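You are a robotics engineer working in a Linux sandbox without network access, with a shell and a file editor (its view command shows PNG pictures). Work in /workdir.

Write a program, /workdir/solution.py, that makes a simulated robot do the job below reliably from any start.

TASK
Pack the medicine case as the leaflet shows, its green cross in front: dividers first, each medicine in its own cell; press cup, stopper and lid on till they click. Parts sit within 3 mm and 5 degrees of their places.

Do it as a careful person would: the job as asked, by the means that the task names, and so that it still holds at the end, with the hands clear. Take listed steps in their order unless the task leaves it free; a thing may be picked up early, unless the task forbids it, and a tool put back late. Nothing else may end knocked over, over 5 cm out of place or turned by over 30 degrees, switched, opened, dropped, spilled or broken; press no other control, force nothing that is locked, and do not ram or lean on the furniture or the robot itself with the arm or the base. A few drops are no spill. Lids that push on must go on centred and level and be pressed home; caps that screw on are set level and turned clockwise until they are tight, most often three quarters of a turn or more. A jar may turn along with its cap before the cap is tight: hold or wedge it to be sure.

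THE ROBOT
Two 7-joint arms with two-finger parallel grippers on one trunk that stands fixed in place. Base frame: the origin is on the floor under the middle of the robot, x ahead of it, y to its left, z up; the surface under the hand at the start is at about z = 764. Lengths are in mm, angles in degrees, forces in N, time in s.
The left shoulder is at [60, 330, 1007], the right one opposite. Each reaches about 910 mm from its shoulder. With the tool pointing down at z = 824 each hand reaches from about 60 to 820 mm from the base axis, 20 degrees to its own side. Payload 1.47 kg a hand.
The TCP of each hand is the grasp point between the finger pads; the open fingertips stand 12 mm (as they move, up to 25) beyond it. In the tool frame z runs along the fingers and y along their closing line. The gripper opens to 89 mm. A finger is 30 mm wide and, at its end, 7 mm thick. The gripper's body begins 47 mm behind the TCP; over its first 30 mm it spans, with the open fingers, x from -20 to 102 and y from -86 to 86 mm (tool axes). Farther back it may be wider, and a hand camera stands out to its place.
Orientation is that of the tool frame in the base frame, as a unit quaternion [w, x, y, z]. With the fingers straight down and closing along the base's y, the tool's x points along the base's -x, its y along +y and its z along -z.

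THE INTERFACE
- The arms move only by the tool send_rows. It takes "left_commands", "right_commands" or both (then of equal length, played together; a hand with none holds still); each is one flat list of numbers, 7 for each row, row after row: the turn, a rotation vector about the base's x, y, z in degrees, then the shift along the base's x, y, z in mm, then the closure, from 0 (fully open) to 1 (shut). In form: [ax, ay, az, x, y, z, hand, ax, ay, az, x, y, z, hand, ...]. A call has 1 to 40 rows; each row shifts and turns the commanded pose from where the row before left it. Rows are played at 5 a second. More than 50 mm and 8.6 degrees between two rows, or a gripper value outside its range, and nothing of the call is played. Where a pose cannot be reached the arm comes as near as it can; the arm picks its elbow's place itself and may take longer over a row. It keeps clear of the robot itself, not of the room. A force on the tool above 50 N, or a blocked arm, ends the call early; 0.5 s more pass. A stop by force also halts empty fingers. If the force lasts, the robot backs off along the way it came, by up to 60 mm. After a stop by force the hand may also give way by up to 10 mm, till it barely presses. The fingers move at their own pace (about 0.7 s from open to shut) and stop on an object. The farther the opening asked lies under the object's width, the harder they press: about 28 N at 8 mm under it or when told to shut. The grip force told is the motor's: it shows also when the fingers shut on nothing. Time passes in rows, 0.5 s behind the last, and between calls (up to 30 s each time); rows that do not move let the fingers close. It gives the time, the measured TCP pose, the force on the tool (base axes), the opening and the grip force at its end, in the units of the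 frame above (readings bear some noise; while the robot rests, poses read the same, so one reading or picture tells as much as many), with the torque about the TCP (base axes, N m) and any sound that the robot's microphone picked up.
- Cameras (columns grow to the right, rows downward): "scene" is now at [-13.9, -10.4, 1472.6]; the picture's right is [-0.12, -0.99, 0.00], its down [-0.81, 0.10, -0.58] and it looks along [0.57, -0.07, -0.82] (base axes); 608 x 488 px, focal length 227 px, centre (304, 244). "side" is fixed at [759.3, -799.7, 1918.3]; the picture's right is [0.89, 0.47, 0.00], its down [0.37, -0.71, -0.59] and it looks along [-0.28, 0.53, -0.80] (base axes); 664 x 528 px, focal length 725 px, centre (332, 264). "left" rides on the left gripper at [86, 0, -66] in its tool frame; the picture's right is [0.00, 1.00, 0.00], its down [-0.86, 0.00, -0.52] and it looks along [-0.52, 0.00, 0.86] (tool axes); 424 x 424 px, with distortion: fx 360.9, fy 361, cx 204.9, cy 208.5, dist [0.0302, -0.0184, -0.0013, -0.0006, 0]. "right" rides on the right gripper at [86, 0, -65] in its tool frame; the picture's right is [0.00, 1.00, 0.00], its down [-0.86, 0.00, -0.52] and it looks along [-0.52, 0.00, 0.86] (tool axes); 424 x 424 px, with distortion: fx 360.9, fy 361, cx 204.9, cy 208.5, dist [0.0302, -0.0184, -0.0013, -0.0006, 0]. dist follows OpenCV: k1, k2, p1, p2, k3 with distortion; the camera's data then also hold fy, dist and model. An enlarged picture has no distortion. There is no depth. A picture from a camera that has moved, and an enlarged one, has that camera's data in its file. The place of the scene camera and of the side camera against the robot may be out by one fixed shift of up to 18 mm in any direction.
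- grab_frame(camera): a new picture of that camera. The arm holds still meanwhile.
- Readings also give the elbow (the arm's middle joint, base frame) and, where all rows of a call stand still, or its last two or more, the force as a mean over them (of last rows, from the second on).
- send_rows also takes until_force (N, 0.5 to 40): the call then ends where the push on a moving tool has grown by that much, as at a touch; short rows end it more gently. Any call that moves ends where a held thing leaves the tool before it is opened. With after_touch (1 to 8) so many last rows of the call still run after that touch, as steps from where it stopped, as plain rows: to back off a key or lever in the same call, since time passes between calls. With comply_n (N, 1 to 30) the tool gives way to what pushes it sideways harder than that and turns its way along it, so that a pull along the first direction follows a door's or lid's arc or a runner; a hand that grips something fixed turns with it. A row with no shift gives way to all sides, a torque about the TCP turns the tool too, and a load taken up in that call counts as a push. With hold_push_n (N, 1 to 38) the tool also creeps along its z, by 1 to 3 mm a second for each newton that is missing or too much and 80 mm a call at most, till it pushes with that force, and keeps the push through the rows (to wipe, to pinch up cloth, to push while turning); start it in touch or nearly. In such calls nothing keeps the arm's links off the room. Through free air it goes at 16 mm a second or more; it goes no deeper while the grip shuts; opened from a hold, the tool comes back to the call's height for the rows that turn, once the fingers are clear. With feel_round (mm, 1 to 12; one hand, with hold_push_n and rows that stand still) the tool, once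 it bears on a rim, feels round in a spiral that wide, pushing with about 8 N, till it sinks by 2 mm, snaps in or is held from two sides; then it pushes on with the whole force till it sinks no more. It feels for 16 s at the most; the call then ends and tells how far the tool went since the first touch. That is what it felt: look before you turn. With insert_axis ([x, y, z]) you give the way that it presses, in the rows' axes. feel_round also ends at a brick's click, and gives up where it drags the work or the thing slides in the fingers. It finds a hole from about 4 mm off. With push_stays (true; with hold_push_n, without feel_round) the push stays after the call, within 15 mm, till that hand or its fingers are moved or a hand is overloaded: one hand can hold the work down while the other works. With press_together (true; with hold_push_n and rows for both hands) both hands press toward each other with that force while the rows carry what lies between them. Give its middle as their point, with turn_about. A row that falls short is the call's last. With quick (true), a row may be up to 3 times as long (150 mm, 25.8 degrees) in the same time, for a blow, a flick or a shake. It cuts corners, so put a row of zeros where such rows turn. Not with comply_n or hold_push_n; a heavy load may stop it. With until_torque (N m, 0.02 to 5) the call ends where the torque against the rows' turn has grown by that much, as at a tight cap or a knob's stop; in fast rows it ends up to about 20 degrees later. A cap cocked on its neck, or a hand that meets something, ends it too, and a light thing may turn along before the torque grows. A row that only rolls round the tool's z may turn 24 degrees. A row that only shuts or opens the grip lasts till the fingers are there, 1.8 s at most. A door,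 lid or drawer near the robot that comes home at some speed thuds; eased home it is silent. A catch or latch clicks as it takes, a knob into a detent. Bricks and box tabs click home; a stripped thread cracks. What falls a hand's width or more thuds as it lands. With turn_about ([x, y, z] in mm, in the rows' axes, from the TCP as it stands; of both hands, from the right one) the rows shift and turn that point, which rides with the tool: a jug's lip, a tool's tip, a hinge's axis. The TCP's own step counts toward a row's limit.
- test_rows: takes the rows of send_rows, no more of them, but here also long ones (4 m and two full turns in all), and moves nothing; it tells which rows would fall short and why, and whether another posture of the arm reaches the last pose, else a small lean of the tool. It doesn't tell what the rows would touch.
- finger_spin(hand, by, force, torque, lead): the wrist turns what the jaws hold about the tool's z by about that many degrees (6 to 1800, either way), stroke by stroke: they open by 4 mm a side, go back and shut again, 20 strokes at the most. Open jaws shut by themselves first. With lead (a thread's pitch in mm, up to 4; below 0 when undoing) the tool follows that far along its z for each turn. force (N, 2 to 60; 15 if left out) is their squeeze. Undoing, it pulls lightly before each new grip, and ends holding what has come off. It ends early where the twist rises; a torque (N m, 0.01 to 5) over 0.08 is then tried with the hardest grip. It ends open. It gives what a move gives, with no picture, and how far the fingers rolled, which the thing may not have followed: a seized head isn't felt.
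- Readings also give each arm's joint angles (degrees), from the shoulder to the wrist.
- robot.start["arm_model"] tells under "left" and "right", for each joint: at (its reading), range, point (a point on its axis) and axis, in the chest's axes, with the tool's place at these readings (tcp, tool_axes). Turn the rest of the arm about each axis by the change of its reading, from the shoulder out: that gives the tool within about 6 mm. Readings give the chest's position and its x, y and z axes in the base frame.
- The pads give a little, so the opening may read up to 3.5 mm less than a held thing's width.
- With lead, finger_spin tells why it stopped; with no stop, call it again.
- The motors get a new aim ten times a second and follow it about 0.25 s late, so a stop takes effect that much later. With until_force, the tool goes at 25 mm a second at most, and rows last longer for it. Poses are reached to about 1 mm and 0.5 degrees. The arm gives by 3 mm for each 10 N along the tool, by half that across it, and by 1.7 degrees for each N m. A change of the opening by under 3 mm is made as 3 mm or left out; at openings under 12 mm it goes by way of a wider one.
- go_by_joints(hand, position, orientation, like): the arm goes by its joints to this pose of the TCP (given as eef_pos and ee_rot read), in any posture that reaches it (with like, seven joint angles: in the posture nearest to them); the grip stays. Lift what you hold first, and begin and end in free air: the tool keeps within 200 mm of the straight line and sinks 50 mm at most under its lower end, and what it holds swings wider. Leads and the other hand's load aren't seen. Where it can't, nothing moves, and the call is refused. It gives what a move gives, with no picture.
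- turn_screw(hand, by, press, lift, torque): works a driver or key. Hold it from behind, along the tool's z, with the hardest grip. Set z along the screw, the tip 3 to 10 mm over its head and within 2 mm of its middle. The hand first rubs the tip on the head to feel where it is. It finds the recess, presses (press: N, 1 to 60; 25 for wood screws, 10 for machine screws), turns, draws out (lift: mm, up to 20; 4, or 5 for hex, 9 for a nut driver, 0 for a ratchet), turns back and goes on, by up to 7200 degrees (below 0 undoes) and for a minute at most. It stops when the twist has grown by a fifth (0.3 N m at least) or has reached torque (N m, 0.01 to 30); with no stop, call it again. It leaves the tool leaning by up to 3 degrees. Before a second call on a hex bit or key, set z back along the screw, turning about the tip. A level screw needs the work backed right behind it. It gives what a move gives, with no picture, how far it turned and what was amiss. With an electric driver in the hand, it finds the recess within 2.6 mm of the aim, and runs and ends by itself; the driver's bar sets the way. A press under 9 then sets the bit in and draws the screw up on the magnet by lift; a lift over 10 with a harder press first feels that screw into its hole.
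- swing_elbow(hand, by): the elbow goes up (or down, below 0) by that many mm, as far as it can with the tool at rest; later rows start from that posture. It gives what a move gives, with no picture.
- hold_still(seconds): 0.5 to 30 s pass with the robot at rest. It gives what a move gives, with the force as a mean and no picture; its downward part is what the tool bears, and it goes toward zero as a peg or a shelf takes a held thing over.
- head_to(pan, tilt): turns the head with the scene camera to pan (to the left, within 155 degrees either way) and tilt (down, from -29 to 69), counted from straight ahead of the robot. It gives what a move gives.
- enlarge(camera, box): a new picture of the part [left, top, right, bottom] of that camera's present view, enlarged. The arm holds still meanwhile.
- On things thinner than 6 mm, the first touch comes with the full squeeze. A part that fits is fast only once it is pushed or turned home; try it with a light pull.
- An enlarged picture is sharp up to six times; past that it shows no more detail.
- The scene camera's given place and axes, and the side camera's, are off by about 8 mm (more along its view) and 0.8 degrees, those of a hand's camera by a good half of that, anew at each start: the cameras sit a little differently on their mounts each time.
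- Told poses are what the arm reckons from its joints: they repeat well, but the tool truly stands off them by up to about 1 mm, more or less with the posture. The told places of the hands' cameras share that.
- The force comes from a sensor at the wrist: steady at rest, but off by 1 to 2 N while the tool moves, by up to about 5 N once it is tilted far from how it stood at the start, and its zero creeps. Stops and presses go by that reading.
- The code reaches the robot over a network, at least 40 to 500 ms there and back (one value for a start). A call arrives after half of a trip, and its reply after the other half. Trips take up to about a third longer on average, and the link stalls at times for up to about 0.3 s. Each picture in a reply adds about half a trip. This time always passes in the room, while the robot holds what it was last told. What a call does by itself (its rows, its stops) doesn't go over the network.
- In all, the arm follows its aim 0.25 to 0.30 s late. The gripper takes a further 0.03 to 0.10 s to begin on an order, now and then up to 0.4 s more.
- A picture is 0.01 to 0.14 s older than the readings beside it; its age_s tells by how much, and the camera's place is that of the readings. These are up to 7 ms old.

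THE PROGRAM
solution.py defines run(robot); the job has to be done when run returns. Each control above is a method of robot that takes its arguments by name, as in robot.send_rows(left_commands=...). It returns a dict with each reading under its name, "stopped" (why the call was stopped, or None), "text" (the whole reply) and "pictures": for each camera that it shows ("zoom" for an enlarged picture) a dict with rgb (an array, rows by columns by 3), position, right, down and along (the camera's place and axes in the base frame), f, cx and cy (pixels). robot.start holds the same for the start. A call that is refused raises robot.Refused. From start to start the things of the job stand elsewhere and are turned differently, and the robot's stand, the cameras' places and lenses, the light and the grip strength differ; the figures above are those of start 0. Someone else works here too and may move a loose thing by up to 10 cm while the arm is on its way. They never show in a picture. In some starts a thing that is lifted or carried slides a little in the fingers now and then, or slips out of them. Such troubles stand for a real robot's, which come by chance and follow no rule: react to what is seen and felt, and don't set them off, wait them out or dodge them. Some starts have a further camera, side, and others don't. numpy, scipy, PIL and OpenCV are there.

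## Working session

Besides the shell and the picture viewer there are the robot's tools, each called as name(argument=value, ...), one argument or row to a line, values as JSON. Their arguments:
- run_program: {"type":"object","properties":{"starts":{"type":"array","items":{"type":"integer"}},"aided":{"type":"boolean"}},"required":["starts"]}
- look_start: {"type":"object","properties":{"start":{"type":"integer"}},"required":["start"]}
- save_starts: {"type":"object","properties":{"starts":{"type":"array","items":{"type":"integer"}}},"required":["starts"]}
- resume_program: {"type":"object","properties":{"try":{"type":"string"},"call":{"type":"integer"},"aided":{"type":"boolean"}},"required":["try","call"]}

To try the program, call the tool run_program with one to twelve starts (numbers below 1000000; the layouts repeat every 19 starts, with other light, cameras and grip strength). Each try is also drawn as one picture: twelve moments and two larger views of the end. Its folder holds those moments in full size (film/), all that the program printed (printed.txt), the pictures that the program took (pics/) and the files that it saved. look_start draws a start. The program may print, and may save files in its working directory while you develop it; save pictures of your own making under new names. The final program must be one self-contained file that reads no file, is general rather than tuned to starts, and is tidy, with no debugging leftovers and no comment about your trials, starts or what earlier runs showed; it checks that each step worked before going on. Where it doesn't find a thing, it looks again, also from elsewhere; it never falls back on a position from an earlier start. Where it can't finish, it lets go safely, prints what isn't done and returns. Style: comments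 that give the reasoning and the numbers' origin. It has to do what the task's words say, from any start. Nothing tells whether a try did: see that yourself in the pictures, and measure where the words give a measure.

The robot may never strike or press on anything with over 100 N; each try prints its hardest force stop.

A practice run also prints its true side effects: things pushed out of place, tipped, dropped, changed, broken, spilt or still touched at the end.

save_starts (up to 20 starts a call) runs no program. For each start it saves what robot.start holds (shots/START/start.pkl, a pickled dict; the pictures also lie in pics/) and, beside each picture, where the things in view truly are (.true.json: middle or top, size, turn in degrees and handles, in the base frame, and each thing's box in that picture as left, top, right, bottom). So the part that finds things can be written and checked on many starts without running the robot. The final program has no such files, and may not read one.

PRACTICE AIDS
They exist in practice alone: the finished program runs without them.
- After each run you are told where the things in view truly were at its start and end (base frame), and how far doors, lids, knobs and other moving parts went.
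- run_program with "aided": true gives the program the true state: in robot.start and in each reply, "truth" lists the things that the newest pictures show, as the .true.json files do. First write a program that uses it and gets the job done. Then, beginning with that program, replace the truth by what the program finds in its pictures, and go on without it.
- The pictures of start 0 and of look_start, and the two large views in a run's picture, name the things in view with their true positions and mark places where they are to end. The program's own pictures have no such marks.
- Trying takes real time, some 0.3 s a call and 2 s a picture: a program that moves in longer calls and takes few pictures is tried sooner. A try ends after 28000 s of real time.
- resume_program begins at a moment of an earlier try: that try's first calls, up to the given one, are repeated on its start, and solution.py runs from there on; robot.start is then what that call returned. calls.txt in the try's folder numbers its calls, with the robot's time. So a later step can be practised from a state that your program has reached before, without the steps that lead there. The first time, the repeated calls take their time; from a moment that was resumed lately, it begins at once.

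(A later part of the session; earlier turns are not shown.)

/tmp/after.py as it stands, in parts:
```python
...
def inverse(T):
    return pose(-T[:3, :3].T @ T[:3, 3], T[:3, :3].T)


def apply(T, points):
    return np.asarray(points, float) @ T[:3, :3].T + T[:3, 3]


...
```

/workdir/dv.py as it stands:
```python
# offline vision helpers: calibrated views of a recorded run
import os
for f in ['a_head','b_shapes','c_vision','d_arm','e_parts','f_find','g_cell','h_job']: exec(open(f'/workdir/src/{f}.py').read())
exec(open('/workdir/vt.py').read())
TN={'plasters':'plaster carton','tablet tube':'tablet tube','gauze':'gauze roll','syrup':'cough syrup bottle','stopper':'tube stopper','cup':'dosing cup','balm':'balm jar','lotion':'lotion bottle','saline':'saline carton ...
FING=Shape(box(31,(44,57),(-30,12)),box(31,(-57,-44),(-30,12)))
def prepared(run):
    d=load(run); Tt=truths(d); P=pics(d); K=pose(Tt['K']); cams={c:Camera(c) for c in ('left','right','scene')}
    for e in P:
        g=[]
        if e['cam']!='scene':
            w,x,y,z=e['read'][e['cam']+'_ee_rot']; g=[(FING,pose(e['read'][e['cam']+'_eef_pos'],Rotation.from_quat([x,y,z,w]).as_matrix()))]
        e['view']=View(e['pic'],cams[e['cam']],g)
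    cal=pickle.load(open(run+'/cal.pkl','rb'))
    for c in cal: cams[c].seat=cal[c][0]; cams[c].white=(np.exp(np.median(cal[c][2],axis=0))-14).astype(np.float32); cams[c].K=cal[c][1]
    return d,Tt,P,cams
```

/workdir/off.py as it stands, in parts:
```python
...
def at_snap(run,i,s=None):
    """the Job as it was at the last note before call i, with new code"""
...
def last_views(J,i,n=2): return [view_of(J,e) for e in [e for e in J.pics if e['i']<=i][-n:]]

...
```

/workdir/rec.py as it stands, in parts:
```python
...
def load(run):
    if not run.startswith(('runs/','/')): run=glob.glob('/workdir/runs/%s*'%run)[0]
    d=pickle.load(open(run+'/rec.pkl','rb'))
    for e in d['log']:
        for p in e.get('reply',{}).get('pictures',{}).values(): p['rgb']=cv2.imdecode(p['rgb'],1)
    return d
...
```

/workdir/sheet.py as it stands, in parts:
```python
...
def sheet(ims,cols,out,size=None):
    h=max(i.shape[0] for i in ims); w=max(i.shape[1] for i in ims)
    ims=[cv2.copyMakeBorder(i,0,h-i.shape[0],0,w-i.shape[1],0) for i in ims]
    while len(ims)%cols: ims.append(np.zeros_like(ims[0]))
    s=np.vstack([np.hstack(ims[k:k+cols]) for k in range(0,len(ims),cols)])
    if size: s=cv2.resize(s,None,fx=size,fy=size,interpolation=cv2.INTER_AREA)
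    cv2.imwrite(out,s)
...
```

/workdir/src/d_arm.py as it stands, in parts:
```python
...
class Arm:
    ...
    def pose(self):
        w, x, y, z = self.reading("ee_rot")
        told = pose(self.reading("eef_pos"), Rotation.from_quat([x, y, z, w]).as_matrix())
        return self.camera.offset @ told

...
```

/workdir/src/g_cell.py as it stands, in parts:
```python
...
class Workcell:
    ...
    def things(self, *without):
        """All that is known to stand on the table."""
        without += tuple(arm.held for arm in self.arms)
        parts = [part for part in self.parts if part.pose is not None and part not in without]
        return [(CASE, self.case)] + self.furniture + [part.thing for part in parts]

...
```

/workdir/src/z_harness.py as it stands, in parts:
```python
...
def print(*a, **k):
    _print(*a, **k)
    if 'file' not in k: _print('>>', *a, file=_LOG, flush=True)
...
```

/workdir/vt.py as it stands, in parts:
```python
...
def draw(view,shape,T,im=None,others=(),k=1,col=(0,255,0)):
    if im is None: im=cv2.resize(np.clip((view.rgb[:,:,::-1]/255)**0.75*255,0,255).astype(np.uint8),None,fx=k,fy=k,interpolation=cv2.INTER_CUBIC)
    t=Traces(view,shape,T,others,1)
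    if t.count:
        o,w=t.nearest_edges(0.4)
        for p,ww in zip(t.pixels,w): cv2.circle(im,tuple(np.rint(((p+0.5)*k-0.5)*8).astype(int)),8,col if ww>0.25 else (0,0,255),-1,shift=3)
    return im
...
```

run_program(
  starts=[113,114,115,116,117,118,119,120,121,122,123,124],
  aided=true,
)

```text
start 113: the program ran to its end; ended at 1566 s after 923 calls; force stops 0; side effects: none; picture: runs/020_start113/film.png
truly, at the start (base frame, mm): long divider middle [685.0, 200.0, 789.0], turned -90.0 degrees; short divider middle [520.0, 120.0, 789.0], turned -90.0 degrees; short divider middle [565.0, 120.0, 789.0], turned -90.0 degrees; short divider middle [610.0, 120.0, 789.0], turned -90.0 degrees; cough syrup bottle middle [644.0, -500.0, 809.0], turned -52.0 degrees; gauze roll middle [514.0, -230.0, 803.0], turned -124.0 degrees; tablet tube middle [635.0, -395.0, 801.0], turned -90.0 degrees; plaster carton middle [607.0, -316.0, 804.0], turned 70.0 degrees; eye drop bottle middle [517.0, -393.0, 805.0], turned -155.0 degrees; saline carton middle [575.0, -262.0, 804.0], turned 83.0 degrees; lotion bottle middle [557.0, -494.0, 810.0], turned -143.0 degrees; balm jar middle [515.0, -324.0, 802.0], turned -54.0 degrees; dosing cup middle [783.0, -294.0, 782.0], turned 19.0 degrees; tube stopper middle [768.0, -435.0, 782.0], turned 115.0 degrees; case lid middle [735.0, -90.0, 814.0], turned -90.0 degrees; medicine case middle [580.0, -90.0, 792.0], turned -90.0 degrees
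truly, at the end (base frame, mm): long divider middle [581.0, -89.0, 793.0], turned -90.0 degrees; short divider middle [582.0, -89.0, 793.0], turned 180.0 degrees; short divider middle [581.0, -39.0, 793.0], turned 180.0 degrees; short divider middle [582.0, -140.0, 793.0], turned -180.0 degrees; cough syrup bottle middle [610.0, -14.0, 813.0], turned -86.0 degrees; gauze roll middle [608.0, -64.0, 807.0], turned 168.0 degrees; tablet tube middle [608.0, -114.0, 805.0], turned -161.0 degrees; plaster carton middle [609.0, -164.0, 808.0], turned 90.0 degrees; eye drop bottle middle [554.0, -13.0, 809.0], turned 154.0 degrees; saline carton middle [552.0, -63.0, 808.0], turned 90.0 degrees; lotion bottle middle [554.0, -115.0, 814.0], turned -127.0 degrees; balm jar middle [554.0, -164.0, 806.0], turned -48.0 degrees; dosing cup middle [610.0, -14.0, 843.0], turned 23.0 degrees; tube stopper middle [608.0, -114.0, 836.0], turned 63.0 degrees; case lid middle [581.0, -89.0, 847.0], turned -90.0 degrees
truly, parts that move: right tool box catch turns from 0 (shut) to 100 (open) degrees: 0 at the start, 0 to 0 on the way, 0 at the end
syrup: dropped on purpose
stopper: dropped on purpose
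balm: dropped on purpose
balm: the balm was not found
saline: dropped on purpose
gauze: dropped on purpose
The case is packed and shut.
wall 3420 s, cpu 310 s, 923 calls, 251 pictures

start 114: the program ran to its end; ended at 3200 s after 2019 calls; force stops 0; side effects: none; picture: runs/020_start114/film.png
truly, at the start (base frame, mm): long divider middle [535.0, 300.0, 789.0], turned -90.0 degrees; short divider middle [370.0, 220.0, 789.0], turned -90.0 degrees; short divider middle [415.0, 220.0, 789.0], turned -90.0 degrees; short divider middle [460.0, 220.0, 789.0], turned -90.0 degrees; cough syrup bottle middle [435.0, -334.0, 809.0], turned 59.0 degrees; gauze roll middle [329.0, -218.0, 803.0], turned 16.0 degrees; tablet tube middle [271.0, -287.0, 782.0], turned -90.0 degrees; plaster carton middle [398.0, -154.0, 804.0], turned -71.0 degrees; eye drop bottle middle [339.0, -108.0, 805.0], turned -80.0 degrees; saline carton middle [503.0, -386.0, 804.0], turned -167.0 degrees; lotion bottle middle [363.0, -474.0, 784.0], turned 180.0 degrees; balm jar middle [429.0, -223.0, 802.0], turned -107.0 degrees; dosing cup middle [736.0, -257.0, 774.0], turned 136.0 degrees; tube stopper middle [552.0, -282.0, 782.0], turned 141.0 degrees; case lid middle [585.0, 10.0, 814.0], turned -90.0 degrees; medicine case middle [430.0, 10.0, 792.0], turned -90.0 degrees
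truly, at the end (base frame, mm): long divider middle [430.0, 10.0, 793.0], turned -90.0 degrees; short divider middle [431.0, 10.0, 793.0], turned 180.0 degrees; short divider middle [431.0, 60.0, 793.0], turned 179.0 degrees; short divider middle [430.0, -41.0, 793.0], turned 180.0 degrees; cough syrup bottle middle [459.0, 87.0, 813.0], turned 13.0 degrees; gauze roll middle [458.0, 34.0, 807.0], turned 139.0 degrees; tablet tube middle [458.0, -15.0, 805.0], turned 113.0 degrees; plaster carton middle [457.0, -66.0, 808.0], turned -90.0 degrees; eye drop bottle middle [404.0, 87.0, 809.0], turned -113.0 degrees; saline carton middle [403.0, 36.0, 808.0], turned 90.0 degrees; lotion bottle middle [400.0, -16.0, 814.0], turned 47.0 degrees; balm jar middle [402.0, -66.0, 806.0], turned -94.0 degrees; dosing cup middle [459.0, 87.0, 843.0], turned -165.0 degrees; tube stopper middle [458.0, -15.0, 836.0], turned 82.0 degrees; case lid middle [635.0, 12.0, 813.0], turned -93.0 degrees; medicine leaflet middle [774.0, 52.0, 897.0], turned -93.0 degrees
truly, parts that move: right tool box catch turns from 0 (shut) to 100 (open) degrees: 0 at the start, 0 to 0 on the way, 0 at the end
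plasters: dropped on purpose
tablet tube: dropped on purpose
lotion: dropped on purpose
lotion: the lotion is not where it was
saline: dropped on purpose
lid: dropped on purpose
lid: the lid could not be measured
lid: the lid was not found
lid: the lid was not found
ch(part)
    ~~~~~~~~~~~^^^^^^
  File "solution.py", line 1583, in search
    views.append(self.look_down_on(spot))
                 ~~~~~~~~~~~~~~~~~^^^^^^
  File "solution.py", line 1388, in look_down_on
    return self.picture(arm)
           ~~~~~~~~~~~~^^^^^
  File "solution.py", line 1348, in picture
    reply = self.link.call("enlarge", camera=arm.name, box=[edge, edge, 424 - edge, 424 - edge])
  File "solution.py", line 577, in call
    reply = getattr(self.robot, control)(**arguments)
  File "solution.py", line 2343, in f
    if s.log and s.now > _LIMIT[0]: raise RuntimeError('time limit')
                                    ^^^^^^^^^^^^^^^^^^^^^^^^^^^^^^^^
RuntimeError: time limit

Stopped: time limit
       ~~~^^^^^^^^^^^^^^^^^^^^^^^^^^^^^^^^^^^^^^^^^^^^^^^^^^^^^^^^^^^^^^^^^^^^^^
  File "solution.py", line 1320, in <genexpr>
    if not any(self.follow(arm, keys, obstacles) for keys in self.routes(arm, goal)):
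               ~~~~~~~~~~~^^^^^^^^^^^^^^^^^^^^^^
  File "solution.py", line 1293, in follow
    if not arm.go_by_joints(*way[hop[-1]]):
           ~~~~~~~~~~~~~~~~^^^^^^^^^^^^^^^
  File "solution.py", line 750, in go_by_joints
    reply = self.link.call("go_by_joints", hand=self.name, position=told[:3, 3].tolist(),
                           orientation=[w, x, y, z], like=joints.tolist())
  File "solution.py", line 577, in call
    reply = getattr(self.robot, control)(**arguments)
  File "solution.py", line 2343, in f
    if s.log and s.now > _LIMIT[0]: raise RuntimeError('time limit')
                                    ^^^^^^^^^^^^^^^^^^^^^^^^^^^^^^^^
RuntimeError: time limit

wall 6104 s, cpu 658 s, 2019 calls, 596 pictures

start 115: the program ran to its end; ended at 2258 s after 1222 calls; force stops 0; side effects: none; picture: runs/020_start115/film.png
truly, at the start (base frame, mm): long divider middle [585.0, 200.0, 789.0], turned -90.0 degrees; short divider middle [420.0, 120.0, 789.0], turned -90.0 degrees; short divider middle [465.0, 120.0, 789.0], turned -90.0 degrees; short divider middle [510.0, 120.0, 789.0], turned -90.0 degrees; cough syrup bottle middle [501.0, -508.0, 809.0], turned 83.0 degrees; gauze roll middle [376.0, -309.0, 803.0], turned 67.0 degrees; tablet tube middle [374.0, -184.0, 801.0], turned 54.0 degrees; plaster carton middle [380.0, -505.0, 804.0], turned -43.0 degrees; eye drop bottle middle [654.0, -492.0, 805.0], turned 142.0 degrees; saline carton middle [356.0, -385.0, 801.0], turned 63.0 degrees; lotion bottle middle [531.0, -431.0, 810.0], turned 2.0 degrees; balm jar middle [538.0, -245.0, 802.0], turned 8.0 degrees; dosing cup middle [601.0, -294.0, 782.0], turned 26.0 degrees; tube stopper middle [708.0, -242.0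, 779.0], turned -36.0 degrees; case lid middle [635.0, -90.0, 814.0], turned -90.0 degrees; medicine case middle [480.0, -90.0, 792.0], turned -90.0 degrees
truly, at the end (base frame, mm): long divider middle [480.0, -88.0, 793.0], turned 90.0 degrees; short divider middle [480.0, -38.0, 793.0], turned -180.0 degrees; short divider middle [480.0, -89.0, 793.0], turned -180.0 degrees; short divider middle [480.0, -139.0, 793.0], turned -180.0 degrees; cough syrup bottle middle [506.0, -14.0, 813.0], turned 44.0 degrees; gauze roll middle [507.0, -64.0, 807.0], turned -174.0 degrees; tablet tube middle [507.0, -114.0, 805.0], turned -97.0 degrees; plaster carton middle [507.0, -164.0, 808.0], turned 90.0 degrees; eye drop bottle middle [454.0, -13.0, 809.0], turned -12.0 degrees; saline carton middle [453.0, -63.0, 808.0], turned 90.0 degrees; lotion bottle middle [454.0, -115.0, 814.0], turned 63.0 degrees; balm jar middle [453.0, -165.0, 806.0], turned 26.0 degrees; dosing cup middle [506.0, -14.0, 843.0], turned 28.0 degrees; tube stopper middle [507.0, -114.0, 836.0], turned 164.0 degrees; case lid middle [480.0, -89.0, 847.0], turned -90.0 degrees
truly, parts that move: right tool box catch turns from 0 (shut) to 100 (open) degrees: 0 at the start, 0 to 0 on the way, 0 at the end
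tablet tube: the right arm stopped: stopped in row 4 (right hand): the held thing left the tool; the commanded pose is now the measured one
balm: dropped on purpose
eye drops: dropped on purpose
eye drops: the eye drops was not found
eye drops: the eye drops was not found
eye drops: dropped on purpose
eye drops: there is no way to take the eye drops
eye drops: there is no way to take the eye drops
eye drops: there is no way to take the eye drops
plasters: dropped on purpose
lotion: dropped on purpose
The case is packed and shut.
wall 4665 s, cpu 576 s, 1222 calls, 360 pictures

start 116: the program ran to its end; ended at 625 s after 314 calls; force stops 0; side effects: none; picture: runs/020_start116/film.png
truly, at the start (base frame, mm): long divider middle [685.0, 200.0, 789.0], turned -90.0 degrees; short divider middle [520.0, 120.0, 789.0], turned -90.0 degrees; short divider middle [565.0, 120.0, 789.0], turned -90.0 degrees; short divider middle [610.0, 120.0, 789.0], turned -90.0 degrees; cough syrup bottle middle [646.0, -509.0, 809.0], turned -142.0 degrees; gauze roll middle [582.0, -305.0, 803.0], turned 138.0 degrees; tablet tube middle [481.0, -407.0, 801.0], turned -137.0 degrees; plaster carton middle [664.0, -333.0, 804.0], turned 134.0 degrees; eye drop bottle middle [475.0, -225.0, 805.0], turned 71.0 degrees; saline carton middle [613.0, -395.0, 804.0], turned -109.0 degrees; lotion bottle middle [645.0, -259.0, 810.0], turned 7.0 degrees; balm jar middle [513.0, -319.0, 802.0], turned -135.0 degrees; dosing cup middle [786.0, -337.0, 782.0], turned -23.0 degrees; tube stopper middle [795.0, -260.0, 782.0], turned -25.0 degrees; case lid middle [735.0, -90.0, 814.0], turned -90.0 degrees; medicine case middle [580.0, -90.0, 792.0], turned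 -90.0 degrees
truly, at the end (base frame, mm): long divider middle [580.0, -90.0, 793.0], turned -90.0 degrees; short divider middle [580.0, -91.0, 793.0], turned -179.0 degrees; short divider middle [575.0, 52.0, 773.0], turned 168.0 degrees; short divider middle [581.0, -141.0, 793.0], turned -179.0 degrees; cough syrup bottle middle [646.0, -509.0, 809.0], turned -142.0 degrees; gauze roll middle [582.0, -305.0, 803.0], turned 138.0 degrees; tablet tube middle [481.0, -407.0, 801.0], turned -137.0 degrees; plaster carton middle [664.0, -333.0, 804.0], turned 134.0 degrees; eye drop bottle middle [475.0, -225.0, 805.0], turned 71.0 degrees; saline carton middle [613.0, -395.0, 804.0], turned -109.0 degrees; lotion bottle middle [645.0, -259.0, 810.0], turned 7.0 degrees; balm jar middle [513.0, -319.0, 802.0], turned -135.0 degrees; dosing cup middle [786.0, -337.0, 782.0], turned -23.0 degrees; tube stopper middle [795.0, -260.0, 782.0], turned -25.0 degrees; case lid middle [736.0, -90.0, 814.0], turned -90.0 degrees
short divider 3: dropped on purpose
short divider 3: there is no way to take the short divider 3
short divider 3: there is no way to take the short divider 3
short divider 3: there is no way to take the short divider 3
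short divider 3: there is no way to take the short divider 3
short divider 3: there is no way to take the short divider 3
short divider 3: there is no way to take the short divider 3
short divider 3: there is no way to take the short divider 3
short divider 3: there is no way to take the short divider 3
short divider 3: there is no way to take the short divider 3
short divider 3: there is no way to take the short divider 3
short divider 3: there is no way to take the short divider 3
short divider 3: there is no way to take the short divider 3
short divider 3: there is no way to take the short divider 3
short divider 3: there is no way to take the short divider 3
short divider 3: there is no way to take the short divider 3
Stopped: the short divider 3 could not be packed
Not done: short divider 3, plasters, tablet tube, gauze, syrup, stopper, cup, balm, lotion, saline, eye drops, lid
wall 1697 s, cpu 232 s, 314 calls, 92 pictures

start 117: the program ran to its end; ended at 710 s after 349 calls; force stops 0; side effects: none; picture: runs/020_start117/film.png
truly, at the start (base frame, mm): long divider middle [685.0, 400.0, 789.0], turned -90.0 degrees; short divider middle [520.0, 320.0, 789.0], turned -90.0 degrees; short divider middle [565.0, 320.0, 789.0], turned -90.0 degrees; short divider middle [610.0, 320.0, 789.0], turned -90.0 degrees; cough syrup bottle middle [655.0, -183.0, 809.0], turned 166.0 degrees; gauze roll middle [479.0, -193.0, 803.0], turned -82.0 degrees; tablet tube middle [486.0, -22.0, 801.0], turned 127.0 degrees; plaster carton middle [500.0, -270.0, 804.0], turned 123.0 degrees; eye drop bottle middle [718.0, -295.0, 805.0], turned -169.0 degrees; saline carton middle [608.0, -278.0, 804.0], turned 42.0 degrees; lotion bottle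 middle [562.0, -146.0, 810.0], turned -16.0 degrees; balm jar middle [568.0, -61.0, 802.0], turned 0.0 degrees; dosing cup middle [796.0, -168.0, 782.0], turned 17.0 degrees; tube stopper middle [692.0, -92.0, 782.0], turned 166.0 degrees; case lid middle [735.0, 110.0, 814.0], turned -90.0 degrees; yellow t-shirt middle [562.0, -700.0, 786.0], its own corners (two of the hem, then the upper outer ends) [[511.0, -723.0, 767.0], [566.0, -694.0, 766.0], [594.0, -762.0, 765.0], [518.0, -585.0, 765.0]], the middle of its top edge [607.0, -665.0, 766.0], 22% lying open
truly, at the end (base frame, mm): long divider middle [578.0, 109.0, 793.0], turned 91.0 degrees; short divider middle [553.0, 248.0, 773.0], turned -174.0 degrees; short divider middle [578.0, 160.0, 793.0], turned -179.0 degrees; short divider middle [578.0, 58.0, 793.0], turned -179.0 degrees; cough syrup bottle middle [654.0, -183.0, 809.0], turned 166.0 degrees; gauze roll middle [478.0, -194.0, 803.0], turned -81.0 degrees; tablet tube middle [484.0, -23.0, 801.0], turned 128.0 degrees; plaster carton middle [499.0, -271.0, 804.0], turned 124.0 degrees; eye drop bottle middle [718.0, -295.0, 805.0], turned -168.0 degrees; saline carton middle [608.0, -278.0, 804.0], turned 42.0 degrees; lotion bottle middle [561.0, -146.0, 810.0], turned -16.0 degrees; balm jar middle [566.0, -61.0, 802.0], turned 0.0 degrees; dosing cup middle [795.0, -167.0, 782.0], turned 18.0 degrees; tube stopper middle [691.0, -92.0, 782.0], turned 167.0 degrees; case lid middle [733.0, 110.0, 814.0], turned -90.0 degrees; yellow t-shirt middle [562.0, -700.0, 786.0], its own corners (two of the hem, then the upper outer ends) [[511.0, -723.0, 767.0], [566.0, -694.0, 766.0], [594.0, -762.0, 765.0], [518.0, -585.0, 765.0]], the middle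 of its top edge [607.0, -665.0, 766.0], 22% lying open
truly, parts that move: right tool box catch turns from 0 (shut) to 100 (open) degrees: 0 at the start, 0 to 0 on the way, 0 at the end
long divider: dropped on purpose
long divider: the long divider is not where it was
short divider 2: the left arm stopped: stopped (left hand): the held thing left the tool; the commanded pose is now the measured one
short divider 2: dropped on purpose
short divider 2: there is no way to take the short divider 2
short divider 2: there is no way to take the short divider 2
short divider 2: there is no way to take the short divider 2
short divider 2: there is no way to take the short divider 2
short divider 2: there is no way to take the short divider 2
short divider 2: there is no way to take the short divider 2
short divider 2: there is no way to take the short divider 2
short divider 2: there is no way to take the short divider 2
short divider 2: there is no way to take the short divider 2
short divider 2: there is no way to take the short divider 2
short divider 2: there is no way to take the short divider 2
short divider 2: there is no way to take the short divider 2
short divider 2: there is no way to take the short divider 2
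Stopped: the short divider 2 could not be packed
Not done: short divider 2, plasters, tablet tube, gauze, syrup, stopper, cup, balm, lotion, saline, eye drops, lid
wall 1819 s, cpu 262 s, 349 calls, 103 pictures

start 118: the program ran to its end; ended at 1740 s after 820 calls; force stops 0; side effects: none; picture: runs/020_start118/film.png
truly, at the start (base frame, mm): long divider middle [635.0, 350.0, 789.0], turned -90.0 degrees; short divider middle [470.0, 270.0, 789.0], turned -90.0 degrees; short divider middle [515.0, 270.0, 789.0], turned -90.0 degrees; short divider middle [560.0, 270.0, 789.0], turned -90.0 degrees; cough syrup bottle middle [484.0, -88.0, 809.0], turned 46.0 degrees; gauze roll middle [614.0, -178.0, 803.0], turned -145.0 degrees; tablet tube middle [428.0, -283.0, 801.0], turned 115.0 degrees; plaster carton middle [438.0, -171.0, 804.0], turned -92.0 degrees; eye drop bottle middle [495.0, -245.0, 805.0], turned -90.0 degrees; saline carton middle [559.0, -113.0, 804.0], turned -4.0 degrees; lotion bottle middle [557.0, -264.0, 810.0], turned -65.0 degrees; balm jar middle [495.0, -175.0, 802.0], turned -90.0 degrees; dosing cup middle [686.0, -217.0, 782.0], turned 52.0 degrees; tube stopper middle [688.0, -286.0, 782.0], turned -91.0 degrees; case lid middle [685.0, 60.0, 814.0], turned -90.0 degrees; medicine case middle [530.0, 60.0, 792.0], turned -90.0 degrees
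truly, at the end (base frame, mm): long divider middle [531.0, 59.0, 793.0], turned -90.0 degrees; short divider middle [531.0, 59.0, 793.0], turned -180.0 degrees; short divider middle [531.0, 110.0, 793.0], turned -180.0 degrees; short divider middle [530.0, 9.0, 793.0], turned -180.0 degrees; cough syrup bottle middle [559.0, 136.0, 813.0], turned 115.0 degrees; gauze roll middle [558.0, 85.0, 807.0], turned 168.0 degrees; tablet tube middle [559.0, 35.0, 805.0], turned 67.0 degrees; plaster carton middle [559.0, -15.0, 808.0], turned -88.0 degrees; eye drop bottle middle [504.0, 136.0, 809.0], turned -122.0 degrees; saline carton middle [504.0, 85.0, 808.0], turned 90.0 degrees; lotion bottle middle [504.0, 34.0, 814.0], turned -168.0 degrees; balm jar middle [503.0, -16.0, 806.0], turned 22.0 degrees; dosing cup middle [559.0, 136.0, 843.0], turned -180.0 degrees; tube stopper middle [559.0, 35.0, 836.0], turned -143.0 degrees; case lid middle [531.0, 59.0, 848.0], turned -90.0 degrees
truly, parts that move: right tool box catch turns from 0 (shut) to 100 (open) degrees: 0 at the start, 0 to 0 on the way, 0 at the end
cup: dropped on purpose
balm: dropped on purpose
lotion: dropped on purpose
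lid: dropped on purpose
lid: the lid is not where it was
The case is packed and shut.
wall 3687 s, cpu 247 s, 820 calls, 231 pictures

start 119: the program ran to its end; ended at 586 s after 252 calls; force stops 0; side effects: none; picture: runs/020_start119/film.png
truly, at the start (base frame, mm): long divider middle [535.0, 200.0, 789.0], turned -90.0 degrees; short divider middle [370.0, 120.0, 789.0], turned -90.0 degrees; short divider middle [415.0, 120.0, 789.0], turned -90.0 degrees; short divider middle [460.0, 120.0, 789.0], turned -90.0 degrees; cough syrup bottle middle [448.0, -507.0, 809.0], turned 171.0 degrees; gauze roll middle [333.0, -382.0, 803.0], turned 43.0 degrees; tablet tube middle [485.0, -395.0, 801.0], turned -90.0 degrees; plaster carton middle [308.0, -213.0, 802.0], turned -117.0 degrees; eye drop bottle middle [357.0, -443.0, 805.0], turned -69.0 degrees; saline carton middle [424.0, -254.0, 804.0], turned -176.0 degrees; lotion bottle middle [348.0, -575.0, 784.0], turned 3.0 degrees; balm jar middle [334.0, -276.0, 802.0], turned -113.0 degrees; dosing cup middle [552.0, -348.0, 782.0], turned 1.0 degrees; tube stopper middle [657.0, -383.0, 780.0], turned -80.0 degrees; case lid middle [585.0, -90.0, 814.0], turned -90.0 degrees; medicine case middle [430.0, -90.0, 792.0], turned -90.0 degrees
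truly, at the end (base frame, mm): long divider middle [431.0, -91.0, 793.0], turned 90.0 degrees; short divider middle [413.0, 35.0, 778.0], turned -180.0 degrees; short divider middle [432.0, -91.0, 793.0], turned -180.0 degrees; short divider middle [432.0, -142.0, 793.0], turned 180.0 degrees; cough syrup bottle middle [448.0, -507.0, 809.0], turned 171.0 degrees; gauze roll middle [333.0, -382.0, 803.0], turned 43.0 degrees; tablet tube middle [485.0, -395.0, 801.0], turned -90.0 degrees; plaster carton middle [308.0, -213.0, 802.0], turned -117.0 degrees; eye drop bottle middle [357.0, -443.0, 805.0], turned -69.0 degrees; saline carton middle [424.0, -254.0, 804.0], turned -176.0 degrees; lotion bottle middle [348.0, -575.0, 784.0], turned 3.0 degrees; balm jar middle [334.0, -276.0, 802.0], turned -113.0 degrees; dosing cup middle [552.0, -348.0, 782.0], turned 1.0 degrees; tube stopper middle [657.0, -383.0, 780.0], turned -80.0 degrees; case lid middle [585.0, -90.0, 814.0], turned -90.0 degrees
short divider 3: dropped on purpose
short divider 3: there is no way to take the short divider 3
short divider 3: there is no way to take the short divider 3
short divider 3: there is no way to take the short divider 3
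short divider 3: there is no way to take the short divider 3
short divider 3: there is no way to take the short divider 3
short divider 3: there is no way to take the short divider 3
short divider 3: there is no way to take the short divider 3
short divider 3: there is no way to take the short divider 3
short divider 3: there is no way to take the short divider 3
short divider 3: there is no way to take the short divider 3
short divider 3: there is no way to take the short divider 3
short divider 3: there is no way to take the short divider 3
short divider 3: there is no way to take the short divider 3
short divider 3: there is no way to take the short divider 3
short divider 3: there is no way to take the short divider 3
Stopped: the short divider 3 could not be packed
Not done: short divider 3, plasters, tablet tube, gauze, syrup, stopper, cup, balm, lotion, saline, eye drops, lid
wall 1564 s, cpu 227 s, 252 calls, 88 pictures

start 120: the program ran to its end; ended at 1213 s after 773 calls; force stops 0; side effects: none; picture: runs/020_start120/film.png
truly, at the start (base frame, mm): long divider middle [685.0, 350.0, 789.0], turned -90.0 degrees; short divider middle [520.0, 270.0, 789.0], turned -90.0 degrees; short divider middle [565.0, 270.0, 789.0], turned -90.0 degrees; short divider middle [610.0, 270.0, 789.0], turned -90.0 degrees; cough syrup bottle middle [574.0, -159.0, 809.0], turned 105.0 degrees; gauze roll middle [488.0, -289.0, 803.0], turned -172.0 degrees; tablet tube middle [605.0, -251.0, 801.0], turned 80.0 degrees; plaster carton middle [668.0, -115.0, 804.0], turned -113.0 degrees; eye drop bottle middle [481.0, -204.0, 805.0], turned 59.0 degrees; saline carton middle [458.0, -54.0, 802.0], turned 140.0 degrees; lotion bottle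 middle [549.0, -418.0, 784.0], turned -178.0 degrees; balm jar middle [649.0, -181.0, 802.0], turned 147.0 degrees; dosing cup middle [761.0, -204.0, 782.0], turned -8.0 degrees; tube stopper middle [772.0, -100.0, 782.0], turned -165.0 degrees; case lid middle [735.0, 60.0, 814.0], turned -90.0 degrees; yellow t-shirt middle [562.0, -750.0, 786.0], its own corners (two of the hem, then the upper outer ends) [[511.0, -773.0, 767.0], [566.0, -744.0, 766.0], [594.0, -812.0, 765.0], [518.0, -635.0, 765.0]], the middle of its top edge [607.0, -715.0, 766.0], 22% lying open
truly, at the end (base frame, mm): long divider middle [581.0, 59.0, 793.0], turned -90.0 degrees; short divider middle [581.0, 110.0, 793.0], turned -180.0 degrees; short divider middle [581.0, 59.0, 793.0], turned -179.0 degrees; short divider middle [581.0, 8.0, 793.0], turned -180.0 degrees; cough syrup bottle middle [608.0, 136.0, 813.0], turned -175.0 degrees; gauze roll middle [609.0, 84.0, 807.0], turned -55.0 degrees; tablet tube middle [610.0, 34.0, 805.0], turned 33.0 degrees; plaster carton middle [609.0, -17.0, 808.0], turned -90.0 degrees; eye drop bottle middle [555.0, 136.0, 809.0], turned -12.0 degrees; saline carton middle [554.0, 85.0, 808.0], turned 90.0 degrees; lotion bottle middle [554.0, 34.0, 814.0], turned -33.0 degrees; balm jar middle [555.0, -17.0, 806.0], turned 176.0 degrees; dosing cup middle [608.0, 136.0, 843.0], turned 14.0 degrees; tube stopper middle [610.0, 34.0, 836.0], turned 127.0 degrees; case lid middle [581.0, 59.0, 847.0], turned -90.0 degrees
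truly, parts that move: right tool box catch turns from 0 (shut) to 100 (open) degrees: 0 at the start, 0 to 0 on the way, 0 at the end
gauze: dropped on purpose
syrup: dropped on purpose
balm: dropped on purpose
eye drops: dropped on purpose
lid: dropped on purpose
The case is packed and shut.
wall 2949 s, cpu 240 s, 773 calls, 208 pictures

start 121: the program ran to its end; ended at 1384 s after 741 calls; force stops 0; side effects: none; picture: runs/020_start121/film.png
truly, at the start (base frame, mm): long divider middle [585.0, 350.0, 789.0], turned -90.0 degrees; short divider middle [420.0, 270.0, 789.0], turned -90.0 degrees; short divider middle [465.0, 270.0, 789.0], turned -90.0 degrees; short divider middle [510.0, 270.0, 789.0], turned -90.0 degrees; cough syrup bottle middle [558.0, -319.0, 809.0], turned 67.0 degrees; gauze roll middle [386.0, -36.0, 803.0], turned -79.0 degrees; tablet tube middle [469.0, -357.0, 801.0], turned -143.0 degrees; plaster carton middle [388.0, -261.0, 804.0], turned -110.0 degrees; eye drop bottle middle [515.0, -125.0, 805.0], turned -169.0 degrees; saline carton middle [545.0, -240.0, 804.0], turned -168.0 degrees; lotion bottle middle [381.0, -114.0, 810.0], turned 30.0 degrees; balm jar middle [458.0, -279.0, 802.0], turned 82.0 degrees; dosing cup middle [706.0, -204.0, 780.0], turned -58.0 degrees; tube stopper middle [697.0, -115.0, 782.0], turned 45.0 degrees; case lid middle [635.0, 60.0, 814.0], turned -90.0 degrees; medicine case middle [480.0, 60.0, 792.0], turned -90.0 degrees
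truly, at the end (base frame, mm): long divider middle [482.0, 60.0, 793.0], turned -90.0 degrees; short divider middle [482.0, 60.0, 793.0], turned 180.0 degrees; short divider middle [482.0, 111.0, 793.0], turned -180.0 degrees; short divider middle [481.0, 9.0, 793.0], turned -180.0 degrees; cough syrup bottle middle [511.0, 137.0, 813.0], turned 17.0 degrees; gauze roll middle [509.0, 86.0, 807.0], turned -135.0 degrees; tablet tube middle [509.0, 36.0, 805.0], turned 157.0 degrees; plaster carton middle [508.0, -16.0, 808.0], turned -89.0 degrees; eye drop bottle middle [455.0, 136.0, 809.0], turned -175.0 degrees; saline carton middle [455.0, 85.0, 808.0], turned 91.0 degrees; lotion bottle middle [454.0, 33.0, 814.0], turned 39.0 degrees; balm jar middle [454.0, -16.0, 806.0], turned 89.0 degrees; dosing cup middle [511.0, 137.0, 843.0], turned -60.0 degrees; tube stopper middle [509.0, 36.0, 836.0], turned -2.0 degrees; case lid middle [481.0, 60.0, 847.0], turned -90.0 degrees; yellow t-shirt middle [462.0, -750.0, 786.0], its own corners (two of the hem, then the upper outer ends) [[411.0, -773.0, 767.0], [466.0, -744.0, 766.0], [494.0, -812.0, 765.0], [418.0, -635.0, 765.0]], the middle of its top edge [507.0, -715.0, 766.0], 22% lying open
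truly, parts that move: right tool box catch turns from 0 (shut) to 100 (open) degrees: 0 at the start, 0 to 0 on the way, 0 at the end
short divider 3: the left arm stopped: stopped (left hand): the held thing left the tool; the commanded pose is now the measured one
tablet tube: dropped on purpose
gauze: dropped on purpose
cup: dropped on purpose
saline: dropped on purpose
eye drops: dropped on purpose
The case is packed and shut.
wall 3117 s, cpu 256 s, 741 calls, 210 pictures

start 122: the program ran to its end; ended at 1252 s after 754 calls; force stops 0; side effects: none; picture: runs/020_start122/film.png
truly, at the start (base frame, mm): long divider middle [535.0, 250.0, 789.0], turned -90.0 degrees; short divider middle [370.0, 170.0, 789.0], turned -90.0 degrees; short divider middle [415.0, 170.0, 789.0], turned -90.0 degrees; short divider middle [460.0, 170.0, 789.0], turned -90.0 degrees; cough syrup bottle middle [323.0, -242.0, 809.0], turned -80.0 degrees; gauze roll middle [355.0, -180.0, 803.0], turned -100.0 degrees; tablet tube middle [616.0, -445.0, 801.0], turned 58.0 degrees; plaster carton middle [423.0, -185.0, 804.0], turned -124.0 degrees; eye drop bottle middle [339.0, -305.0, 805.0], turned -25.0 degrees; saline carton middle [460.0, -298.0, 804.0], turned -44.0 degrees; lotion bottle middle [355.0, -452.0, 810.0], turned -99.0 degrees; balm jar middle [511.0, -421.0, 802.0], turned 56.0 degrees; dosing cup middle [686.0, -326.0, 774.0], turned -107.0 degrees; tube stopper middle [642.0, -226.0, 782.0], turned 171.0 degrees; case lid middle [585.0, -40.0, 814.0], turned -90.0 degrees; medicine case middle [430.0, -40.0, 792.0], turned -90.0 degrees
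truly, at the end (base frame, mm): long divider middle [431.0, -39.0, 793.0], turned 90.0 degrees; short divider middle [431.0, 11.0, 793.0], turned -180.0 degrees; short divider middle [431.0, -39.0, 793.0], turned -180.0 degrees; short divider middle [431.0, -90.0, 793.0], turned -180.0 degrees; cough syrup bottle middle [457.0, 38.0, 813.0], turned -139.0 degrees; gauze roll middle [458.0, -13.0, 807.0], turned 5.0 degrees; tablet tube middle [459.0, -64.0, 805.0], turned 13.0 degrees; plaster carton middle [457.0, -115.0, 808.0], turned 90.0 degrees; eye drop bottle middle [403.0, 37.0, 809.0], turned -65.0 degrees; saline carton middle [403.0, -13.0, 808.0], turned -90.0 degrees; lotion bottle middle [404.0, -64.0, 814.0], turned -122.0 degrees; balm jar middle [404.0, -115.0, 806.0], turned 71.0 degrees; dosing cup middle [457.0, 38.0, 843.0], turned -101.0 degrees; tube stopper middle [459.0, -64.0, 836.0], turned 114.0 degrees; case lid middle [431.0, -39.0, 847.0], turned -90.0 degrees
truly, parts that move: right tool box catch turns from 0 (shut) to 100 (open) degrees: 0 at the start, 0 to 0 on the way, 0 at the end
plasters: dropped on purpose
tablet tube: the tablet tube is not where it was
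syrup: dropped on purpose
lotion: dropped on purpose
The case is packed and shut.
wall 2887 s, cpu 205 s, 754 calls, 209 pictures

start 123: the program ran to its end; ended at 1815 s after 1025 calls; force stops 0; side effects: none; picture: runs/020_start123/film.png
truly, at the start (base frame, mm): long divider middle [585.0, 250.0, 789.0], turned -90.0 degrees; short divider middle [420.0, 170.0, 789.0], turned -90.0 degrees; short divider middle [465.0, 170.0, 789.0], turned -90.0 degrees; short divider middle [510.0, 170.0, 789.0], turned -90.0 degrees; cough syrup bottle middle [397.0, -527.0, 784.0], turned -2.0 degrees; gauze roll middle [516.0, -190.0, 803.0], turned -135.0 degrees; tablet tube middle [447.0, -236.0, 801.0], turned 114.0 degrees; plaster carton middle [471.0, -312.0, 804.0], turned -13.0 degrees; eye drop bottle middle [465.0, -425.0, 805.0], turned -114.0 degrees; saline carton middle [382.0, -154.0, 804.0], turned -161.0 degrees; lotion bottle middle [374.0, -351.0, 810.0], turned -112.0 degrees; balm jar middle [382.0, -240.0, 802.0], turned 111.0 degrees; dosing cup middle [609.0, -372.0, 782.0], turned -72.0 degrees; tube stopper middle [745.0, -327.0, 774.0], turned -46.0 degrees; case lid middle [635.0, -40.0, 814.0], turned -90.0 degrees; medicine case middle [480.0, -40.0, 792.0], turned -90.0 degrees
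truly, at the end (base frame, mm): long divider middle [479.0, -39.0, 793.0], turned -90.0 degrees; short divider middle [479.0, -40.0, 793.0], turned -180.0 degrees; short divider middle [479.0, 11.0, 793.0], turned -180.0 degrees; short divider middle [479.0, -90.0, 793.0], turned -180.0 degrees; cough syrup bottle middle [504.0, 38.0, 813.0], turned -117.0 degrees; gauze roll middle [506.0, -14.0, 807.0], turned -38.0 degrees; tablet tube middle [507.0, -64.0, 805.0], turned -85.0 degrees; plaster carton middle [506.0, -115.0, 808.0], turned -91.0 degrees; eye drop bottle middle [452.0, 37.0, 809.0], turned -145.0 degrees; saline carton middle [452.0, -13.0, 808.0], turned 90.0 degrees; lotion bottle middle [452.0, -64.0, 814.0], turned -109.0 degrees; balm jar middle [452.0, -115.0, 806.0], turned 108.0 degrees; dosing cup middle [504.0, 38.0, 843.0], turned -60.0 degrees; tube stopper middle [507.0, -64.0, 836.0], turned 149.0 degrees; case lid middle [479.0, -39.0, 847.0], turned -90.0 degrees
truly, parts that move: right tool box catch turns from 0 (shut) to 100 (open) degrees: 0 at the start, 0 to 0 on the way, 0 at the end
tablet tube: dropped on purpose
syrup: dropped on purpose
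lid: dropped on purpose
plasters: dropped on purpose
gauze: dropped on purpose
The case is packed and shut.
wall 3835 s, cpu 333 s, 1025 calls, 287 pictures

start 124: the program ran to its end; ended at 1411 s after 594 calls; force stops 0; side effects: none; picture: runs/020_start124/film.png
truly, at the start (base frame, mm): long divider middle [535.0, 200.0, 789.0], turned -90.0 degrees; short divider middle [370.0, 120.0, 789.0], turned -90.0 degrees; short divider middle [415.0, 120.0, 789.0], turned -90.0 degrees; short divider middle [460.0, 120.0, 789.0], turned -90.0 degrees; cough syrup bottle middle [352.0, -273.0, 809.0], turned -52.0 degrees; gauze roll middle [337.0, -207.0, 803.0], turned -16.0 degrees; tablet tube middle [338.0, -439.0, 801.0], turned 69.0 degrees; plaster carton middle [499.0, -317.0, 804.0], turned -21.0 degrees; eye drop bottle middle [403.0, -564.0, 781.0], turned -2.0 degrees; saline carton middle [453.0, -239.0, 804.0], turned 122.0 degrees; lotion bottle middle [621.0, -493.0, 810.0], turned 27.0 degrees; balm jar middle [372.0, -346.0, 802.0], turned -38.0 degrees; dosing cup middle [685.0, -370.0, 774.0], turned -117.0 degrees; tube stopper middle [535.0, -240.0, 782.0], turned -46.0 degrees; case lid middle [585.0, -90.0, 814.0], turned -90.0 degrees; medicine case middle [430.0, -90.0, 792.0], turned -90.0 degrees
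truly, at the end (base frame, mm): long divider middle [431.0, -90.0, 793.0], turned 90.0 degrees; short divider middle [431.0, -40.0, 793.0], turned -180.0 degrees; short divider middle [431.0, -90.0, 793.0], turned -179.0 degrees; short divider middle [431.0, -141.0, 793.0], turned -180.0 degrees; cough syrup bottle middle [457.0, -14.0, 813.0], turned -131.0 degrees; gauze roll middle [458.0, -65.0, 807.0], turned -73.0 degrees; tablet tube middle [459.0, -114.0, 805.0], turned 23.0 degrees; plaster carton middle [460.0, -166.0, 808.0], turned -90.0 degrees; eye drop bottle middle [403.0, -564.0, 781.0], turned -2.0 degrees; saline carton middle [397.0, -266.0, 804.0], turned 90.0 degrees; lotion bottle middle [621.0, -493.0, 810.0], turned 27.0 degrees; balm jar middle [372.0, -346.0, 802.0], turned -38.0 degrees; dosing cup middle [685.0, -370.0, 774.0], turned -117.0 degrees; tube stopper middle [506.0, -153.0, 782.0], turned -133.0 degrees; case lid middle [611.0, -10.0, 820.0], turned -4.0 degrees
plasters: dropped on purpose
tablet tube: the tablet tube is not where it was
tablet tube: dropped on purpose
syrup: dropped on purpose
stopper: dropped on purpose
stopper: dropped on purpose
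stopper: there is no way to take the stopper
stopper: there is no way to take the stopper
stopper: there is no way to take the stopper
stopper: there is no way to take the stopper
stopper: there is no way to take the stopper
stopper: there is no way to take the stopper
stopper: there is no way to take the stopper
stopper: there is no way to take the stopper
stopper: there is no way to take the stopper
stopper: there is no way to take the stopper
stopper: there is no way to take the stopper
stopper: there is no way to take the stopper
Stopped: the stopper could not be packed
Not done: stopper, cup, balm, lotion, saline, eye drops, lid
wall 3418 s, cpu 741 s, 594 calls, 179 pictures
```

```bash
cd /workdir; cat > t66.py <<'E'
exec(open('off.py').read())
ims=[]
for run,tag in (('116','short divider 3'),('117','short divider 2'),('119','short divider 3'),('124','stopper')):
    d=load('runs/020_start'+run); s=[s for s in d['snaps'] if s['tag']=='measure '+tag][-1]; J=at_snap(d,s['i'],s); p=J.P[tag]
    print(run,s['i'],apply(inverse(J.case),apply(p.pose,p.shape.middle)),p.pose[:3,:3].round(2).tolist())
    for v in last_views(J,s['i'],2):
        im=draw(v,p.shape,p.pose,k=1,others=J.things(p)); ims.append(cv2.resize(im,(424,424)))
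    del d,J
sheet(ims,4,'v/a.png')
E
OMP_NUM_THREADS=1 python3 t66.py; sed -n '/CHAOS lid/,$p' runs/020_start114/log.txt | cut -c1-130 | head -24; sed -n '/CHAOS stopper/,$p' runs/020_start124/log.txt | cut -c1-130 | head -44
```

```text
116 310 [ -4.64 142.82   3.01] [[-0.01, -0.98, -0.22], [-0.0, 0.22, -0.98], [1.0, -0.01, -0.0]]
117 347 [-23.85 139.37   1.74] [[-0.01, -0.99, -0.11], [0.0, -0.11, 0.99], [-1.0, 0.01, 0.0]]
119 250 [-18.44 126.08   7.13] [[0.01, -1.0, -0.0], [0.26, 0.0, -0.97], [0.97, 0.01, 0.26]]
124 592 [ 75.3  -62.78  12.34] [[-0.44, 0.9, 0.0], [0.9, 0.44, -0.0], [-0.0, 0.0, -1.0]]
c791 t1270 CHAOS lid 0.6 [ 44.5   0.9 194.8]
>> lid: dropped on purpose
c845 t1364 stock lid at [632.7  56.5 786.3] tilt 21.6 e0.38 c0.53 s1.0
c860 t1385 measure lid at [635.8  25.4 799.2] tilt 28.3 e0.27 c0.34 s4.0 False
c908 t1458 stock lid at [599.2   7.2 780.5] tilt 0.0 e0.25 c0.44 s2.4
c924 t1480 measure lid at [631.3  13.8 800.7] tilt 27.9 e0.27 c0.36 s4.0 False
c982 t1571 stock lid at [600.6 -28.4 773.9] tilt 0.0 e0.26 c0.49 s1.8
c996 t1594 measure lid at [596.7 -10.4 794.5] tilt 0.0 e0.25 c0.27 s4.0 False
c1053 t1680 stock lid at [655.1 -86.4 845.4] tilt 2.8 e0.25 c0.24 s1.1
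c1065 t1697 measure lid at [641.4 -98.1 772.4] tilt 0.0 e0.20 c0.17 s4.0 False
c1117 t1773 stock lid at [590.5 -36.7 794.2] tilt 0.0 e0.20 c0.31 s2.7
c1130 t1794 measure lid at [596.7 -53.6 789.8] tilt 0.0 e0.24 c0.38 s4.0 False
c1189 t1883 stock lid at [592.8  17.2 770.4] tilt 0.0 e0.33 c0.34 s1.0
c1203 t1906 measure lid at [635.4  11.8 799.9] tilt 28.9 e0.24 c0.42 s4.0 False
>> lid: the lid could not be measured
c1256 t1985 stock lid at [595.7  47.8 791.5] tilt 0.0 e0.25 c0.38 s3.0
c1271 t2007 measure lid at [593.6  17.6 792. ] tilt 0.0 e0.22 c0.39 s4.0 False
c1331 t2100 stock lid at [597.5  -9.2 784.1] tilt 0.0 e0.25 c0.46 s2.5
c1345 t2123 measure lid at [627.5  -2.9 797.6] tilt 24.8 e0.28 c0.41 s4.0 False
>> lid: the lid was not found
c1458 t2308 stock lid at [618.2   3.8 781.8] tilt 13.4 e0.33 c0.52 s1.0
c1473 t2330 measure lid at [599.2  16.4 792.7] tilt 0.0 e0.24 c0.35 s4.0 False
c1531 t2422 stock lid at [611.9 -31.1 781.7] tilt 12.0 e0.28 c0.50 s0.8
c1543 t2442 measure lid at [633.4  -6.2 796.4] tilt 26.5 e0.26 c0.42 s4.0 False
c405 t691 CHAOS stopper 0.6 [ 54.  -69.1 119.4]
>> stopper: dropped on purpose
c410 t697 stock stopper at [ 507.5 -156.1  779.1] tilt 0.0 e0.61 c0.71 s1.0
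c418 t713 measure stopper at [ 506.7 -153.2  792.4] tilt 179.6 e0.59 c0.71 s3.2 True
c418 t713 way up stopper 179.6 0.6
c422 t722 measure stopper at [ 507.  -152.9  792.4] tilt 179.8 e0.64 c0.78 s2.0 True
c422 t722 way up stopper 179.8 1.0
c422 t722 off stopper [ 48.2 -38.6 -53.1] 179.8
c422 t722 off stopper [ 48.2 -38.6 -53.1] 179.8
c428 t758 measure lid at [586.7 -91.2 769.8] tilt 0.0 e0.55 c0.78 s2.0 True
c428 t758 way up lid 0.0 11.1
c431 t768 hover lid at [586.7 -89.7 769.8] tilt 0.0 e0.53 c0.75 s1.0
c434 t773 closed lid False 12.0 24.4 [-0.5 -0.1 -0.7 -0.2  0.   0.1]
c434 t773 off lid [155.5  -1.1 -33.2] 0.5
c440 t781 held lid at [606.1 -14.2 800.6] tilt 0.7 e0.50 c0.78 s1.7 [-0.5 -1.2  0.2  0.  -0.9 -0. ]
c443 t787 held lid at [605.5 -13.8 780.9] tilt 0.7 e0.53 c0.74 s1.6 [-0.3  0.3 -1.6 -0.4  0.6  0.1]
c445 t790 down lid 8.1 [-0.4 -2.5 -3.1] [ 0.1  0.   8.1 -0.7 -0.1 -0.1]
c446 t792 down lid 7.2 [-0.2 -2.3 -4.5] [-0.2  1.4  7.2  0.6  0.1  0.1]
c447 t794 down lid 5.5 [-0.5 -1.4 -3.3] [ 0.  -1.7  5.5 -0.1  0.1  0.1]
c448 t796 down lid 5.5 [-0.5 -1.4 -3.6] [ 0.2  0.4  5.5 -0.1  0.1  0.1]
c451 t797 held lid at [604.9 -21.9 778. ] tilt 4.3 e0.58 c0.74 s1.6 [ 6.   0.3  0.6 -0.1  4.4  0.1]
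c453 t804 down lid 5.8 [-0.8  1.7 -4. ] [-0.5  1.2  5.8 -0.2 -0.3 -0.2]
c454 t806 down lid 4.0 [-0.6  1.4 -1.6] [ 0.1 -0.3  4.   0.1  0.1  0.2]
c464 t821 measure stopper at [ 506.6 -153.   792.1] tilt 180.0 e0.64 c0.74 s2.0 True
c464 t821 way up stopper 180.0 1.3
c464 t821 off stopper [ 47.7 -38.7 -53.5] 180.0
c464 t821 off stopper [ 47.7 -38.7 -53.5] 180.0
c472 t862 measure lid at [606.4 -14.  777.8] tilt 2.7 e0.51 c0.81 s2.0 True
c472 t862 way up lid 2.7 13.1
c474 t866 hover lid at [606.4 -16.2 776.7] tilt 2.7 e0.48 c0.77 s1.0
c477 t872 closed lid False 12.0 23.1 [-0.3  0.3 -0.1 -0.  -0.   0. ]
c477 t872 off lid [174.7  78.  -25.2] 2.6
c483 t880 CHAOS lid 0.4 [174.4  76.8 166.1]
>> stopper: dropped on purpose
c488 t886 stock lid at [611.4 -14.  775.9] tilt 5.4 e0.70 c0.76 s1.0
c502 t903 measure lid at [612.3 -14.7 778. ] tilt 6.2 e0.53 c0.82 s4.0 True
c502 t903 way up lid 6.2 4.5
c506 t915 measure stopper at [ 506.9 -153.2  792.2] tilt 179.7 e0.63 c0.78 s2.0 True
c506 t915 way up stopper 179.7 1.7
c506 t915 off stopper [ 48.1 -38.9 -53.4] 179.7
c506 t915 off stopper [ 48.1 -38.9 -53.4] 179.7
c511 t951 measure saline at [ 455.  -238.9  772.4] tilt 0.0 e0.64 c0.78 s2.0 True
c511 t951 way up saline 0.0 11.2
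c514 t958 hover saline at [ 453.3 -239.7  770.4] tilt 0.0 e0.77 c0.85 s1.0
```

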